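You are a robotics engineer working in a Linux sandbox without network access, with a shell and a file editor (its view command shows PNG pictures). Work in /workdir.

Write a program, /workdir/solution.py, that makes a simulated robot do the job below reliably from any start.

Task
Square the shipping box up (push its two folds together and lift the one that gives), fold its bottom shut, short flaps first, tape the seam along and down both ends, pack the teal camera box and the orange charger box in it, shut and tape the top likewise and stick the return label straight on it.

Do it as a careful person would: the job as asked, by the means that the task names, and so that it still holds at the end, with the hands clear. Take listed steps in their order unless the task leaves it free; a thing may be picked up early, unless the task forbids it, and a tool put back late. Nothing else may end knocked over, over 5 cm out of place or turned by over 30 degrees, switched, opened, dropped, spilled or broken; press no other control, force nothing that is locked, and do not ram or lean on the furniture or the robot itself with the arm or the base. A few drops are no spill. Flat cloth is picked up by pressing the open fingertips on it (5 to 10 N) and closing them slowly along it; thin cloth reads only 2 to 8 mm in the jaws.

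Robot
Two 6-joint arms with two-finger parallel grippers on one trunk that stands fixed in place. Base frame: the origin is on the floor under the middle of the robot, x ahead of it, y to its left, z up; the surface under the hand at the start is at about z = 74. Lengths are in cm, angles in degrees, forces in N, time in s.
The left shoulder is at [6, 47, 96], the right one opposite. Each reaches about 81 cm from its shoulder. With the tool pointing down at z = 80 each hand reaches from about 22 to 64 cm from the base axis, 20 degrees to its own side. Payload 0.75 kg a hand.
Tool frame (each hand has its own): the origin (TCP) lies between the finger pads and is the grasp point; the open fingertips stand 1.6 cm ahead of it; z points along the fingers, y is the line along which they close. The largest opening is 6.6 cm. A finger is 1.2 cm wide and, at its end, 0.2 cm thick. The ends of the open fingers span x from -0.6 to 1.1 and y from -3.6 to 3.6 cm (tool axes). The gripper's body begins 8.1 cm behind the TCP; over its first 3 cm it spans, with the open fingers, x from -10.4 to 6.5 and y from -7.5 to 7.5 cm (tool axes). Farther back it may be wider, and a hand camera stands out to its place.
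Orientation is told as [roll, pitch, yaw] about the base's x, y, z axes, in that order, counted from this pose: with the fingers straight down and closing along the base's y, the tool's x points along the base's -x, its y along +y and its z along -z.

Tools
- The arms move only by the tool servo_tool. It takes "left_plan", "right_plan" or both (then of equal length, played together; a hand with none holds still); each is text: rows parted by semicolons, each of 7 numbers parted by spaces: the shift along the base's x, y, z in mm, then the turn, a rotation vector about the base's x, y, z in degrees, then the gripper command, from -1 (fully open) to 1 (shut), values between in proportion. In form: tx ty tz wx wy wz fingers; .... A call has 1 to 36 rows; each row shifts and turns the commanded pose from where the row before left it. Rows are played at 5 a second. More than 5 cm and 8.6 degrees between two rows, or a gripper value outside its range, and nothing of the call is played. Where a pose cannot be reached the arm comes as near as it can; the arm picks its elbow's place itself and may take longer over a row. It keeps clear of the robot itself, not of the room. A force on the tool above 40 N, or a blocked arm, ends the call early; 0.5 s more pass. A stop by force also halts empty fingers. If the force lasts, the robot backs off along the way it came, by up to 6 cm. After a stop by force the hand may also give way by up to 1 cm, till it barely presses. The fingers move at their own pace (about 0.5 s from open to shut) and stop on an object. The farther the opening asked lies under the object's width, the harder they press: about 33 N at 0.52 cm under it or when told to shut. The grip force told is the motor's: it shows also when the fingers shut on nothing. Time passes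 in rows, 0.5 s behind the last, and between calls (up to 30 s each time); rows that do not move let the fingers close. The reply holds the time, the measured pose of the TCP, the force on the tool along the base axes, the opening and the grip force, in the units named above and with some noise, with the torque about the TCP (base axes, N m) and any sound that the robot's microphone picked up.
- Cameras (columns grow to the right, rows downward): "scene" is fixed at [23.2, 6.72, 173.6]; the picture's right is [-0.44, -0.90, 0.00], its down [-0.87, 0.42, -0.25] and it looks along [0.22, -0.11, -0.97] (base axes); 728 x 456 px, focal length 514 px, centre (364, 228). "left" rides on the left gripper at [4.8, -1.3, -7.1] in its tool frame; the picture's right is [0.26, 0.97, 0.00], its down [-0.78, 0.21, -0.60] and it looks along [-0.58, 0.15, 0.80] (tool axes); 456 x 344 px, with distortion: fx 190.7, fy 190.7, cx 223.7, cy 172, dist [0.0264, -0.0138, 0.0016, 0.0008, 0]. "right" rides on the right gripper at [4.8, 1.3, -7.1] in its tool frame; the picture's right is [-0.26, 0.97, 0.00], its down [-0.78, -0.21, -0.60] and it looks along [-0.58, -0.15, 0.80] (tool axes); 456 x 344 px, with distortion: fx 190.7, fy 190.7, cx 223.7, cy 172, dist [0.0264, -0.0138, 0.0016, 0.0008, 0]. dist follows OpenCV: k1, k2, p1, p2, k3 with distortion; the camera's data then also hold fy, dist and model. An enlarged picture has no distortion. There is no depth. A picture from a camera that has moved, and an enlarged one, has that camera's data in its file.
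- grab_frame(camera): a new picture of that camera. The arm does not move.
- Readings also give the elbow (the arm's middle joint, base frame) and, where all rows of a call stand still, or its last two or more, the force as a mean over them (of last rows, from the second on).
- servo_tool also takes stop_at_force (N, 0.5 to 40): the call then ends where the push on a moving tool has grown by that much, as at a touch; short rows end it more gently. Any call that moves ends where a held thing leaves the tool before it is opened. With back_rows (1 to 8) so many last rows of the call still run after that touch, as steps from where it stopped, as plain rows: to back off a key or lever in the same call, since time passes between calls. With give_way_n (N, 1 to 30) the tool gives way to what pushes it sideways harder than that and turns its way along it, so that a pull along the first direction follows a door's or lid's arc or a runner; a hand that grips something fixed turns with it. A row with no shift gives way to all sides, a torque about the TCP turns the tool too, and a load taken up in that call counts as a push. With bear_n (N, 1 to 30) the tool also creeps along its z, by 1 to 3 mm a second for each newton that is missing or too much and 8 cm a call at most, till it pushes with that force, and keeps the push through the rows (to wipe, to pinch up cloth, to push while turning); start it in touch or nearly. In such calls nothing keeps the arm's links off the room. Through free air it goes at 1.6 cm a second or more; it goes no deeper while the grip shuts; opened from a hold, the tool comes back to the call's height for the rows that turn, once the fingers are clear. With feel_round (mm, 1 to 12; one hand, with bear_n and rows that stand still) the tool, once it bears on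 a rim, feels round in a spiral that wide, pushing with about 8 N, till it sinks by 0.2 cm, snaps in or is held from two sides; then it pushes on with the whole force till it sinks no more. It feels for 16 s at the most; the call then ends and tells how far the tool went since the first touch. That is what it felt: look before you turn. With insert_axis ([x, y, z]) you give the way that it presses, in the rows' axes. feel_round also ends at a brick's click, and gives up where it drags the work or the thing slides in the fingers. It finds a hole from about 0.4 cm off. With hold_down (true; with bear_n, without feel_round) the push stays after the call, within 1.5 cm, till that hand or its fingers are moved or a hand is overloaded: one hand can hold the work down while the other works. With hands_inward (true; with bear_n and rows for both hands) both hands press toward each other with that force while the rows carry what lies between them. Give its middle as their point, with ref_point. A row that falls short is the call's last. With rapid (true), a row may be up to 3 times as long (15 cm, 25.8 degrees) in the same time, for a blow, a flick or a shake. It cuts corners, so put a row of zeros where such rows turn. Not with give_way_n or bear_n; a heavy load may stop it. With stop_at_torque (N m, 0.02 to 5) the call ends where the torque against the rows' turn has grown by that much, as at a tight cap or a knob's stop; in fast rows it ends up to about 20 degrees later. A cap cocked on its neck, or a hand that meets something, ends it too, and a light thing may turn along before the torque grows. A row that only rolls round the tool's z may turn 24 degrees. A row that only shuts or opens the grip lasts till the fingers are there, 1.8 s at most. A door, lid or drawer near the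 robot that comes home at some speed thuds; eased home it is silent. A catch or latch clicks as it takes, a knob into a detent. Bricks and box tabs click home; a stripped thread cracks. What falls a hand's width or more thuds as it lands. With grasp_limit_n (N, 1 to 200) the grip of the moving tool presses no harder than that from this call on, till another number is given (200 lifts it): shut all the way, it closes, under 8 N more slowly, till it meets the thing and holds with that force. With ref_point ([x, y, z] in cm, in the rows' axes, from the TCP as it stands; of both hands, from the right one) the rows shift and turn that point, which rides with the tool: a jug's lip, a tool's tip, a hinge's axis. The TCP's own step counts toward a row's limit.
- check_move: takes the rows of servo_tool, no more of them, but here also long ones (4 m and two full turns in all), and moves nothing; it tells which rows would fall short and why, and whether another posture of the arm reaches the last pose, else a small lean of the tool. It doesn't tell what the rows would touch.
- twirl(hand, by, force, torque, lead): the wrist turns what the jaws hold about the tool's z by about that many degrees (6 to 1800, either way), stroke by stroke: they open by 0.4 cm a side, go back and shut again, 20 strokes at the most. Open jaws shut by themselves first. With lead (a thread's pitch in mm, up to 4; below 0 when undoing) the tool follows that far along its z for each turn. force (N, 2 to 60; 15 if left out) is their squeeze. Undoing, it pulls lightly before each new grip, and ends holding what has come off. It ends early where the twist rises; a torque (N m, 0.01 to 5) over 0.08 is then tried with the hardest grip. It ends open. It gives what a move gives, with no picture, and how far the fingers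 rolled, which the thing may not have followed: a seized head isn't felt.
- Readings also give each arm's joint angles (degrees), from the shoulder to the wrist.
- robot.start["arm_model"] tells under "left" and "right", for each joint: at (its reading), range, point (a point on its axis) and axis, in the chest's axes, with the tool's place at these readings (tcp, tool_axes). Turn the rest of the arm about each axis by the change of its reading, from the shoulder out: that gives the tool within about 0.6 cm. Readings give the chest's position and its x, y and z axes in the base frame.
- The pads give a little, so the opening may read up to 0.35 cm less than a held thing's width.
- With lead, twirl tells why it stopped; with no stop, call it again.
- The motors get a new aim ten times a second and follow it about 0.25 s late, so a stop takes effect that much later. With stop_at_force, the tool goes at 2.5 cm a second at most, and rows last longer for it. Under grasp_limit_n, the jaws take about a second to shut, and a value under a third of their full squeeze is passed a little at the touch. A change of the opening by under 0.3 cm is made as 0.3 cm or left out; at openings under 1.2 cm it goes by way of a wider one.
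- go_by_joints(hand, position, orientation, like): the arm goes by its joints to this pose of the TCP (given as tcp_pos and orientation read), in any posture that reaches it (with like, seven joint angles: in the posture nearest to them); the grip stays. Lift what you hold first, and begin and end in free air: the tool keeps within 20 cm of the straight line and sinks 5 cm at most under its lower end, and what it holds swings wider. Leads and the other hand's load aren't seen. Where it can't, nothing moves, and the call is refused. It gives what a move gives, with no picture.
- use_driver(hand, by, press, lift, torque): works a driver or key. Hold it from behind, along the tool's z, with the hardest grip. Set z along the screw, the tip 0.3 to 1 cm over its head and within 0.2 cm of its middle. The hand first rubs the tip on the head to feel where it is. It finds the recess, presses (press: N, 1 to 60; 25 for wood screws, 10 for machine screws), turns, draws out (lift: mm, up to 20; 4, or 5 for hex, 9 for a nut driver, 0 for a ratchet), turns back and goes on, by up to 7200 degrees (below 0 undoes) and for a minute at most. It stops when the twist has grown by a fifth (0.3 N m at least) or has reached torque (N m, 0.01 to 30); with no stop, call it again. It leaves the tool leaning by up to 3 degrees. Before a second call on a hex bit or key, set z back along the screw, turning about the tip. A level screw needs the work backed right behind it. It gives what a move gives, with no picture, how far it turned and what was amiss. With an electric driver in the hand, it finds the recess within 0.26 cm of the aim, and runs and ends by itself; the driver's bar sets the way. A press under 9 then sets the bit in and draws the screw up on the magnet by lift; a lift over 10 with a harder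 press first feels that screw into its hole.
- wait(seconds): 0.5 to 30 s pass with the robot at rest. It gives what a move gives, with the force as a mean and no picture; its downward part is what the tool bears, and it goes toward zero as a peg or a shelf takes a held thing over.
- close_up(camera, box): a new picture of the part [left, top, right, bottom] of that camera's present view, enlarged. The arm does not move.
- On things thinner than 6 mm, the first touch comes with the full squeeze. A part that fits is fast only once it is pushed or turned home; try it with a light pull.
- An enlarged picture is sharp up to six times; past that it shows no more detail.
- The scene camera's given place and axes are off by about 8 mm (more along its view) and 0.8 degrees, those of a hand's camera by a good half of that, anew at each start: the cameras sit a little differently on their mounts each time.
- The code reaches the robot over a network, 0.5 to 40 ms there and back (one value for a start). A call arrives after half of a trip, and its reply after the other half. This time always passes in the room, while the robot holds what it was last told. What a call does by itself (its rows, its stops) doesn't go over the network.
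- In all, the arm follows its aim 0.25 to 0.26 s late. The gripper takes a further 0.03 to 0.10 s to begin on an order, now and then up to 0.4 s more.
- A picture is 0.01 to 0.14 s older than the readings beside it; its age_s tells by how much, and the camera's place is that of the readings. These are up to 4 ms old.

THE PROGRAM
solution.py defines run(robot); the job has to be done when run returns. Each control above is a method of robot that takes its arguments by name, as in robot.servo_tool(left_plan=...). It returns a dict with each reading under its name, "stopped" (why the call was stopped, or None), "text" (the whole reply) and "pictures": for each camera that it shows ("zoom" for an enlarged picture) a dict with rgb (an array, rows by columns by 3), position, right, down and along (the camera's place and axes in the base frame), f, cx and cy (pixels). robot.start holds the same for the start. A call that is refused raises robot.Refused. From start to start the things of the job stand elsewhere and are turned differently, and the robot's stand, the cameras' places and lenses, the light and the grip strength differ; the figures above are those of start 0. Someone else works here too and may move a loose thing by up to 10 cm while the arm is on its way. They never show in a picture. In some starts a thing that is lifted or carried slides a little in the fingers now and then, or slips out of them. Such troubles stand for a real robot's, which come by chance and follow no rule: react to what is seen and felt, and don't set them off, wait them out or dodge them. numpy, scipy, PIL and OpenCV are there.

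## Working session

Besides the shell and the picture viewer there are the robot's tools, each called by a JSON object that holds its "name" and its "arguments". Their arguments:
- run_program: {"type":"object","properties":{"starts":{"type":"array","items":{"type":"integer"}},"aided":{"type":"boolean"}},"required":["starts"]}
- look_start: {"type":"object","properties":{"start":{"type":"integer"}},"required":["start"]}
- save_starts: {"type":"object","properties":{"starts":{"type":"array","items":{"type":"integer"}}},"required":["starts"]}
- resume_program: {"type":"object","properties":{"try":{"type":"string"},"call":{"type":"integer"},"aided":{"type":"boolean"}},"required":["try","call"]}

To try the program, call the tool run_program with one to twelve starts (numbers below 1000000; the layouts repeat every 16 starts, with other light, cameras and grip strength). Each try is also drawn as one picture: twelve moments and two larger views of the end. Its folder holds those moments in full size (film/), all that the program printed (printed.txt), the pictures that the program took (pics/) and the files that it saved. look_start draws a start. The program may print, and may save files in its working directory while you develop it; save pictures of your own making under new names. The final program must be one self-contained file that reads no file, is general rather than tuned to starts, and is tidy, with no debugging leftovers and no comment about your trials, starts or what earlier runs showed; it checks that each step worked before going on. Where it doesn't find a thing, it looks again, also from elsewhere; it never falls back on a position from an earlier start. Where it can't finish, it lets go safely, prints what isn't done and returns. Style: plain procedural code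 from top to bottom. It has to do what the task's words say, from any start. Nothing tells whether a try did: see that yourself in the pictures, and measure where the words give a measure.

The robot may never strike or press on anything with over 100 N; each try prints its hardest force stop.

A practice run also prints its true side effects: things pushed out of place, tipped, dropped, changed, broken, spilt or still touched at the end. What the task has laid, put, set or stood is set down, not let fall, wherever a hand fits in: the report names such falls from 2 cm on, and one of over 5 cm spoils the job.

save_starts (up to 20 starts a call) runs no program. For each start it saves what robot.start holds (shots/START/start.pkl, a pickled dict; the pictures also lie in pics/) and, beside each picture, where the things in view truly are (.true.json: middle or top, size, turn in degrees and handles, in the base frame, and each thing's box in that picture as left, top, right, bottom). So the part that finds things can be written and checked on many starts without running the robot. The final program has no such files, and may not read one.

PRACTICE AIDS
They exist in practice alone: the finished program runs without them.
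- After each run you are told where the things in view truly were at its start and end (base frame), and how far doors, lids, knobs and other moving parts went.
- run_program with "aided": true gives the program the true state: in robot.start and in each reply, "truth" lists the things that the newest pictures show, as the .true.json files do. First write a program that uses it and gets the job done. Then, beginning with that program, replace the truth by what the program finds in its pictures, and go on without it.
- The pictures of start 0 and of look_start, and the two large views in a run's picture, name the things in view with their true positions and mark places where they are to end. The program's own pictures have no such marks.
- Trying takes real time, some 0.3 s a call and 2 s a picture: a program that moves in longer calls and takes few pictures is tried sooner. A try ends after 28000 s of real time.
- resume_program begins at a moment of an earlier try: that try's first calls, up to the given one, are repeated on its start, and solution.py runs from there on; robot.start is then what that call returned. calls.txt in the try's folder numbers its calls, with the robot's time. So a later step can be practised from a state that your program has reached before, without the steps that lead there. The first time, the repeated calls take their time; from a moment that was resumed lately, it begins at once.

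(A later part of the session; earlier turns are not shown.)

```bash
cd /workdir && wc -l dev/*.py && ls runs | tail -12
```

```text
     2 dev/all.py
   388 dev/core.py
   113 dev/dbg.py
    17 dev/e1.py
    15 dev/e10.py
    26 dev/e11.py
    18 dev/e12.py
    35 dev/e13.py
    10 dev/e14.py
    50 dev/e15.py
    17 dev/e16.py
    11 dev/e17.py
    20 dev/e18.py
     9 dev/e19.py
    15 dev/e2.py
     6 dev/e20.py
     4 dev/e21.py
    16 dev/e22.py
     4 dev/e23.py
     4 dev/e24.py
    17 dev/e25.py
    39 dev/e26.py
     7 dev/e27.py
     5 dev/e28.py
    18 dev/e29.py
    24 dev/e3.py
     8 dev/e30.py
    17 dev/e31.py
    10 dev/e32.py
    12 dev/e33.py
     5 dev/e34.py
    13 dev/e35.py
     9 dev/e36.py
    11 dev/e37.py
    13 dev/e38.py
    18 dev/e39.py
    15 dev/e4.py
    22 dev/e40.py
    14 dev/e41.py
    14 dev/e42.py
    19 dev/e43.py
    11 dev/e44.py
    20 dev/e45.py
    12 dev/e46.py
    20 dev/e47.py
    11 dev/e48.py
    22 dev/e49.py
    18 dev/e5.py
    17 dev/e6.py
    19 dev/e7.py
    21 dev/e8.py
    19 dev/e9.py
   201 dev/fit.py
    18 dev/gunlib.py
   247 dev/job.py
   187 dev/lib0.py
     2 dev/once.py
    15 dev/ov.py
   226 dev/see.py
     6 dev/st.py
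   622 dev/steps.py
   467 dev/steps_old.py
    38 dev/stub.py
     9 dev/sub.py
    82 dev/t_ba.py
    23 dev/t_ba2.py
    17 dev/t_ba3.py
    73 dev/t_cal.py
    19 dev/t_cal2.py
    21 dev/t_cal3.py
    15 dev/t_cov.py
    39 dev/t_design.py
    31 dev/t_design2.py
    12 dev/t_e.py
    18 dev/t_edge.py
    20 dev/t_fit.py
     8 dev/t_fk.py
    10 dev/t_flat.py
    33 dev/t_gun.py
    30 dev/t_gun2.py
    19 dev/t_gun3.py
    22 dev/t_gun4.py
    18 dev/t_gun5.py
    23 dev/t_gun6.py
    32 dev/t_gunfit.py
    22 dev/t_lay.py
    11 dev/t_pl.py
    28 dev/t_reach.py
    10 dev/t_roll.py
    20 dev/t_room.py
    11 dev/t_stiff.py
    18 dev/t_things.py
    12 dev/t_tilt.py
    13 dev/t_top.py
    15 dev/t_v1.py
    12 dev/t_v2.py
     6 dev/t_v3.py
     9 dev/t_v4.py
     8 dev/t_v5.py
    33 dev/t_v6.py
     6 dev/t_v7.py
    13 dev/t_z.py
    33 dev/truecam.py
   185 dev/vision.py
    24 dev/vt.py
  4372 total
115_start13
115_start19
115_start2
115_start24
115_start25
115_start4
116_start13
116_start19
116_start2
116_start24
116_start25
116_start5
```

```bash
cd /workdir && cat dev/core.py
```

```text
import math

import cv2
import numpy as np
from scipy import ndimage, optimize
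from scipy.spatial.transform import Rotation

HANDS = ('left', 'right')
SIDE = {'left': 1, 'right': -1}
X, Y, Z = np.eye(3)
DOWN = np.diag([-1., 1., -1.])
FREE = np.zeros(3)
EMPTY = (0., FREE, FREE)                    # a hand's load: its weight, its middle and the point that it pushes with
OPEN, SHUT = -1., 1.
TIP = 1.6                                   # fingertips ahead of the TCP
BULK = np.array([(-10.4, 0, -8.1), (-10.4, 0, -11.1), (6.5, 0, -8.1), (0, 7.5, -11.1), (0, -7.5, -11.1), (0, 0, -20)])    # the hand's outline
FINGERS = np.array([(x * (.7 + .2 * back), y * (3.6 + .4 * back), TIP - back) for x in (1, -1) for y in (1, -1) for back in range(10)])
UPPER, FORE, WRIST, CRANK = 30.585, 30., 20., 11.23
LOWEST = np.array([-175, -104, 2, -175, -105, -175.])
HIGHEST = np.array([175, 70, 178, 175, 126, 175.])
HOME = np.array([15., -19., 102.])                   # shoulder and elbow angles of an arm held high at its side
INWARD = np.array([48., -24., 100.])                 # and of one held high toward the middle
FRICTION = np.array([.2, .48, .48, .2, .24, .2])     # degrees that a moving joint trails its aim
SAG = np.array([0, .02, .012, .02, .02, 0])          # degrees per cm of lever under gravity
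GIVE = np.array([.5, .27, .21, .7, .45, 5.]) / 100     # degrees that a joint yields per N cm
S = {}                                      # what the program knows at the moment


class Amiss(Exception):
    """A step has not done what it should."""


# ---------------------------------------------------------------- geometry

def sin(a):
    return np.sin(np.radians(a))


def cos(a):
    return np.cos(np.radians(a))


def unit(v):
    return np.array(v, float) / np.linalg.norm(v)


def wrap(a, period=360.):
    return (a + period / 2) % period - period / 2


def heading(a):
    return np.array([cos(a), sin(a), 0.])


def bearing(v):
    return math.degrees(math.atan2(v[1], v[0]))


def turn(axis, degrees):
    x, y, z = unit(axis)
    k = np.array([[0, -z, y], [z, 0, -x], [-y, x, 0]])
    return np.eye(3) + sin(degrees) * k + (1 - cos(degrees)) * k @ k


def turn_between(a, b):
    return Rotation.from_matrix(b @ a.T).as_rotvec(degrees=True)


def tool(z, x=None, y=None):
    """Tool axes with the fingers along z, and the tool's x or y as near as can be to the one given."""
    z = unit(z)
    if x is None:
        x = np.cross(y, z)
    x = unit(x - z * (np.array(x) @ z))
    return np.column_stack([x, np.cross(z, x), z])


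def at_tip(point, axes):
    return np.array(point, float) - TIP * axes[:, 2]


def gap(width):
    return 1 - 2 * width / 6.6


# ---------------------------------------------------------------- arms

def chain(hand, q):
    """Joint points, joint axes, TCP and tool axes at these joint angles."""
    s = SIDE[hand]
    shoulder = S['shoulder'][hand]
    m = turn(Z, -s * q[0])
    axes = [-s * Z, m[:, 1], m[:, 1]]
    elbow = shoulder + UPPER * m @ [sin(q[1] + CRANK), 0, cos(q[1] + CRANK)]
    m = m @ turn(Y, q[1] + q[2])
    axes.append(-s * m[:, 2])
    wrist = elbow + FORE * m[:, 2]
    m = m @ turn(Z, -s * q[3])
    axes.append(m[:, 1])
    m = m @ turn(Y, q[4])
    axes.append(-s * m[:, 2])
    m = m @ turn(Z, -s * q[5])
    return np.array([shoulder, shoulder, elbow, wrist, wrist, wrist]), np.array(axes), wrist + WRIST * m[:, 2], m


def solve(hand, pos, axes, near=None):
    """Joint angles for a pose: the posture nearest to near, else both postures; None where it is out of reach."""
    s = SIDE[hand]
    d = pos - WRIST * axes[:, 2] - S['shoulder'][hand]
    reach = np.linalg.norm(d)
    if not 5 < reach < UPPER + FORE - .1:
        return None
    slope = math.degrees(math.acos(d[2] / reach))
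    q1 = slope - CRANK - math.degrees(math.acos((UPPER ** 2 + reach ** 2 - FORE ** 2) / (2 * UPPER * reach)))
    q2 = slope - q1 + math.degrees(math.acos((FORE ** 2 + reach ** 2 - UPPER ** 2) / (2 * FORE * reach)))
    m = (turn(Z, bearing(d)) @ turn(Y, q1 + q2)).T @ axes
    q3, q4, q5 = -s * bearing(m[:, 2]), math.degrees(math.acos(np.clip(m[2, 2], -1, 1))), -s * bearing([-m[2, 0], m[2, 1]])
    both = np.array([[-s * bearing(d), q1, q2, q3, q4, q5], [-s * bearing(d), q1, q2, wrap(q3 + 180), -q4, wrap(q5 + 180)]])
    if near is None:
        return both
    both = near + wrap(both - near)
    return both[np.abs(both - near).sum(1).argmin()]


def slack(q):
    """How many degrees the joints stay from their ends."""
    return -99. if q is None else min((q - LOWEST).min(), (HIGHEST - q).min(), q[2] - 27)


def between(a, b, part):
    return a[0] + (b[0] - a[0]) * part, Rotation.from_rotvec(turn_between(a[1], b[1]) * part, degrees=True).as_matrix() @ a[1]


def trace(hand, poses, q):
    """The least slack of the joints, and of the hand to the robot's own base, on the way through these poses from posture q."""
    least = slack(q)
    for a, b in zip(poses, poses[1:]):
        count = 1 + int(max(np.linalg.norm(b[0] - a[0]) / 3, np.linalg.norm(turn_between(a[1], b[1])) / 8))
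        for k in range(count):
            pos, axes = between(a, b, (k + 1) / count)
            q, last = solve(hand, pos, axes, q), q
            if q is None:
                return -99.
            if pos[0] < 40 and pos[2] < 92:
                pos, axes = chain(hand, q - S['offset'][hand])[2:]
            x, _, z = (pos + BULK @ axes.T).T
            least = min(least, slack(q), 45 - np.abs(q - last).max(), 6 * np.maximum(x - 18, z - 84.5).min())
    return least


def posture(hand, poses):
    """The posture at the first of these poses from which the arm gets through them best, and its slack."""
    both = solve(hand, *poses[0][:2])
    if both is None:
        return None, -99.
    slacks = [trace(hand, poses, q) for q in both]
    best = np.argmax([min(least, 12) - .01 * np.abs(q - S['joints'][hand]).sum() for q, least in zip(both, slacks)])
    return both[best], slacks[best]


def leaning(hand, tip, axes, spare=3):
    """These tool axes, leant toward the shoulder as far as it takes to bring the fingertips to tip."""
    about = np.cross(tip - S['shoulder'][hand], Z)
    for angle in range(0, 70, 2):
        leant = turn(about, angle) @ axes
        if posture(hand, [(at_tip(tip, leant), leant)])[1] > spare:
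            return leant
    return axes


def joints(hand):
    return np.delete(np.array(S['now'][hand + '_joint angles'], float), 2) + S['offset'][hand]


def pose(hand):
    """The TCP and the tool axes, put right by what is known of the joints' zero points."""
    q = joints(hand)
    (pos, axes), true, read = reading(hand), chain(hand, q)[2:], chain(hand, q - S['offset'][hand])[2:]
    return pos + true[0] - read[0], true[1] @ read[1].T @ axes


def call(name, **arguments):
    reply = getattr(S['robot'], name)(**arguments)
    if 'left_tcp_pos' in reply:
        S['now'] = reply
        S['heard'] += str(reply.get('heard') or '')
    return reply


def aim_for(hand, pos, axes, push):
    """The command that brings a soft arm to this pose and makes it push there with this force."""
    last = S['joints'][hand]
    q = solve(hand, pos, axes, last)
    if q is None:
        return pos, axes
    points, joint_axes, tcp, m = chain(hand, q)
    weight, middle, nose = S['load'][hand]
    own, load, levers = (np.cross(joint_axes, tcp + m @ at - points) for at in (FREE, middle, nose))
    change = q - last + .3 * GIVE * (levers @ (push - S['push'][hand]))
    S['joints'][hand], S['push'][hand] = q, push
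    S['lead'][hand] = np.clip(S['lead'][hand] + 3 * change, -FRICTION, FRICTION)
    return chain(hand, q - S['offset'][hand] + S['lead'][hand] + SAG * own[:, 2] + GIVE * (levers @ push + weight * load[:, 2]))[2:]


def resync(hand):
    """After a stop the commanded pose is the one that is read."""
    S['aim'][hand], S['goal'][hand], S['joints'][hand] = reading(hand), pose(hand), joints(hand)
    S['lead'][hand], S['push'][hand] = np.zeros(6), FREE


def row_to(hand, pos, axes, grip, push):
    aim = aim_for(hand, pos, axes, push)
    shift, twist = aim[0] - S['aim'][hand][0], turn_between(S['aim'][hand][1], aim[1])
    part = min(1., 4.95 / max(np.linalg.norm(shift), 1e-9), 8.5 / max(np.linalg.norm(twist), 1e-9))
    S['aim'][hand] = (S['aim'][hand][0] + part * shift,
                      Rotation.from_rotvec(part * twist, degrees=True).as_matrix() @ S['aim'][hand][1])
    S['goal'][hand], S['grip'][hand] = (pos, axes), grip
    return ' '.join('%.3f' % v for v in (*(10 * part * shift), *(part * twist), grip))


def move(step=3.5, twist=7., left=None, right=None, **options):
    """Take one hand or both through lists of (TCP, axes, grip, push); what is None or left out stays as it is."""
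    ways = {hand: way for hand, way in zip(HANDS, (left, right)) if way}
    last = {hand: (*S['goal'][hand], S['grip'][hand], S['push'][hand]) for hand in ways}
    rows = []
    for i in range(max(len(way) for way in ways.values())):
        ends, count = {}, 1
        for hand, way in ways.items():
            given = (*way[min(i, len(way) - 1)], None, None, None)
            ends[hand] = [old if new is None else new for old, new in zip(last[hand], given)]
            count = max(count, np.linalg.norm(ends[hand][0] - last[hand][0]) / step,
                        np.linalg.norm(turn_between(last[hand][1], ends[hand][1])) / twist,
                        np.linalg.norm(ends[hand][3] - last[hand][3]) / 4)
        count = math.ceil(count - 1e-6)
        for k in range(1, count + 1):
            rows.append({hand: (*between(last[hand], end, k / count), end[2], last[hand][3] + (end[3] - last[hand][3]) * k / count)
                         for hand, end in ends.items()})
        last = ends
    for first in range(0, len(rows), 36):
        reply = call('servo_tool', **{hand + '_plan': ';'.join(row_to(hand, *row[hand]) for row in rows[first:first + 36])
                                      for hand in ways}, **options)
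        if reply['stopped'] or 'out of reach' in reply['text']:
            for hand in ways:
                resync(hand)
            if reply['stopped']:
                raise Amiss(reply['stopped'])
            break


def go(hand, pos=None, axes=None, grip=None, push=None, **options):
    move(**{hand: [(pos, axes, grip, push)]}, **options)


def shift(hand, by, **options):
    go(hand, S['goal'][hand][0] + by, **options)


def set_grip(hand, grip, rows=3, **options):
    move(**{hand: [(None, None, grip)] * rows}, **options)


def force(hand):
    return np.array(S['now'][hand + '_contact_force'], float)


def touch(hand, way=-Z, reach=4., step=.25):
    """Feel along this way in short steps till the hand is held up; gives the TCP there."""
    behind, borne = [], []
    for _ in range(int(reach / step)):
        shift(hand, step * way)
        behind.append((S['goal'][hand][0] - pose(hand)[0]) @ way)
        borne.append(-force(hand) @ way)
        if borne[-1] > 20 or (behind[-1] - min(behind) > .25 and borne[-1] > max(min(borne) + 4, 10)):
            shift(hand, -way * behind[-1])
            return S['goal'][hand][0]
    raise Amiss('the hand met nothing')


def by_joints(hand, q):
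    """Send the arm to these joint angles; tells whether it went."""
    like = q - S['offset'][hand]
    pos, axes = chain(hand, like)[2:]
    try:
        call('go_by_joints', hand=hand, position=pos.tolist(), like=np.insert(like, 2, 0).tolist(),
             orientation=Rotation.from_matrix(axes @ DOWN).as_euler('xyz', degrees=True).tolist())
    except S['robot'].Refused:
        return False
    resync(hand)
    S['aim'][hand] = pos, axes
    return True


def swing(hand, q):
    """At the high place, turn the wrist to these angles; a flip is made by the joints, with the wrist nearly straight."""
    twist, bend, roll = S['joints'][hand][3:]
    if bend * q[4] < 0 or abs(twist - q[3]) > 100:
        zero = S['offset'][hand][4]
        glide(**{hand: np.append(HOME, (twist, zero + math.copysign(15, bend), roll))})
        any(by_joints(hand, np.append(HOME, (q[3], zero + math.copysign(bent, q[4]), q[5]))) for bent in (12, 6, 20))
    glide(**{hand: np.append(HOME, q[3:])})


def begin(robot):
    start = robot.start
    S.update(robot=robot, now=start, heard='', held=None, aim={}, goal={}, joints={}, lead={}, push={}, grip=dict.fromkeys(HANDS, OPEN))
    S['first'] = {name: value for name, value in start.items() if name.startswith(HANDS)}
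    S['shoulder'] = {hand: np.array(start['chest position']) + start['arm_model'][hand]['point'][1] for hand in HANDS}
    S['offset'] = dict.fromkeys(HANDS, np.zeros(6))
    S['load'] = dict.fromkeys(HANDS, EMPTY)
    S['cameras'] = start['pictures']
    S['mount'] = dict.fromkeys(S['cameras'], np.zeros(6))
    for hand in HANDS:
        resync(hand)


def glide(**targets):
    """Take the arms to these joint angles, each joint turning evenly."""
    count = max(math.ceil(np.abs(q - S['joints'][hand]).max() / 12) for hand, q in targets.items())
    ways = {hand: [chain(hand, S['joints'][hand] + (q - S['joints'][hand]) * (k + 1) / count)[2:] for k in range(count)]
            for hand, q in targets.items() if np.abs(q - S['joints'][hand]).max() > 1}
    if ways:
        move(**ways, step=4.5, twist=8)


def parked(hand):
    return np.abs(S['joints'][hand][:3] - HOME).max() < 2


def park(*hands):
    glide(**{hand: np.append(HOME, S['joints'][hand][3:]) for hand in hands})


def ready(**ways):
    """By way of the high place at their sides, bring hands to the first of these poses, in the posture that suits the rest."""
    postures = {hand: posture(hand, way)[0] for hand, way in ways.items()}
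    if any(q is None for q in postures.values()):
        raise Amiss('it is out of reach')
    park(*ways)
    for hand, q in postures.items():
        swing(hand, q)
    glide(**postures)
    trim(*ways)


def reading(hand, reply=None):
    """The TCP and the tool axes as they are read."""
    reply = reply or S['now']
    return (np.array(reply[hand + '_tcp_pos'], float),
            Rotation.from_euler('xyz', reply[hand + '_orientation'], degrees=True).as_matrix() @ DOWN)


def pinch(hand, least, most, what):
    """Shut the fingers, and see that they hold something between so thin and so thick."""
    if S['grip'][hand] != SHUT:
        set_grip(hand, SHUT, 5)
    if not least < S['now'][hand + '_width'] < most:
        raise Amiss('the fingers missed ' + what)


def let_go(*hands):
    """Set down what is held, draw the hands back and up from the work, and park them."""
    hands, ways = hands or HANDS, {}
    for hand in hands:
        if S['held'] == hand:
            if S['now'][hand + '_width'] > 1:
                go(hand, push=FREE)
                touch(hand, reach=30, step=.7)
            S['held'], S['load'][hand] = None, EMPTY
        if not parked(hand):
            (pos, axes), width = pose(hand), S['now'][hand + '_width']
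            back = pos - 5 * axes[:, 2] + Z
            ways[hand] = [(pos, axes, gap(min(width + 1.5, 6.6)) if width > .1 else None, FREE)] * 3 + [(back,), (back + 7 * Z,)]
    if ways:
        move(**ways, step=1.5)
    park(*hands)


def trim(*hands):
    """Let the hands come to rest in free air, and take what they are off their goals for a drift of the commanded pose."""
    call('wait', seconds=.5)
    for hand in hands:
        (pos, axes), goal, aim = pose(hand), S['goal'][hand], S['aim'][hand]
        S['aim'][hand] = aim[0] + pos - goal[0], axes @ goal[1].T @ aim[1]


def creep(hand, pos, way):
    """Take a short step to pos, allowing along this way for what the hand has been off its last goal."""
    go(hand, pos + way * np.clip(.8 * (S['goal'][hand][0] - pose(hand)[0]) @ way, -.3, .3), step=.4)
```

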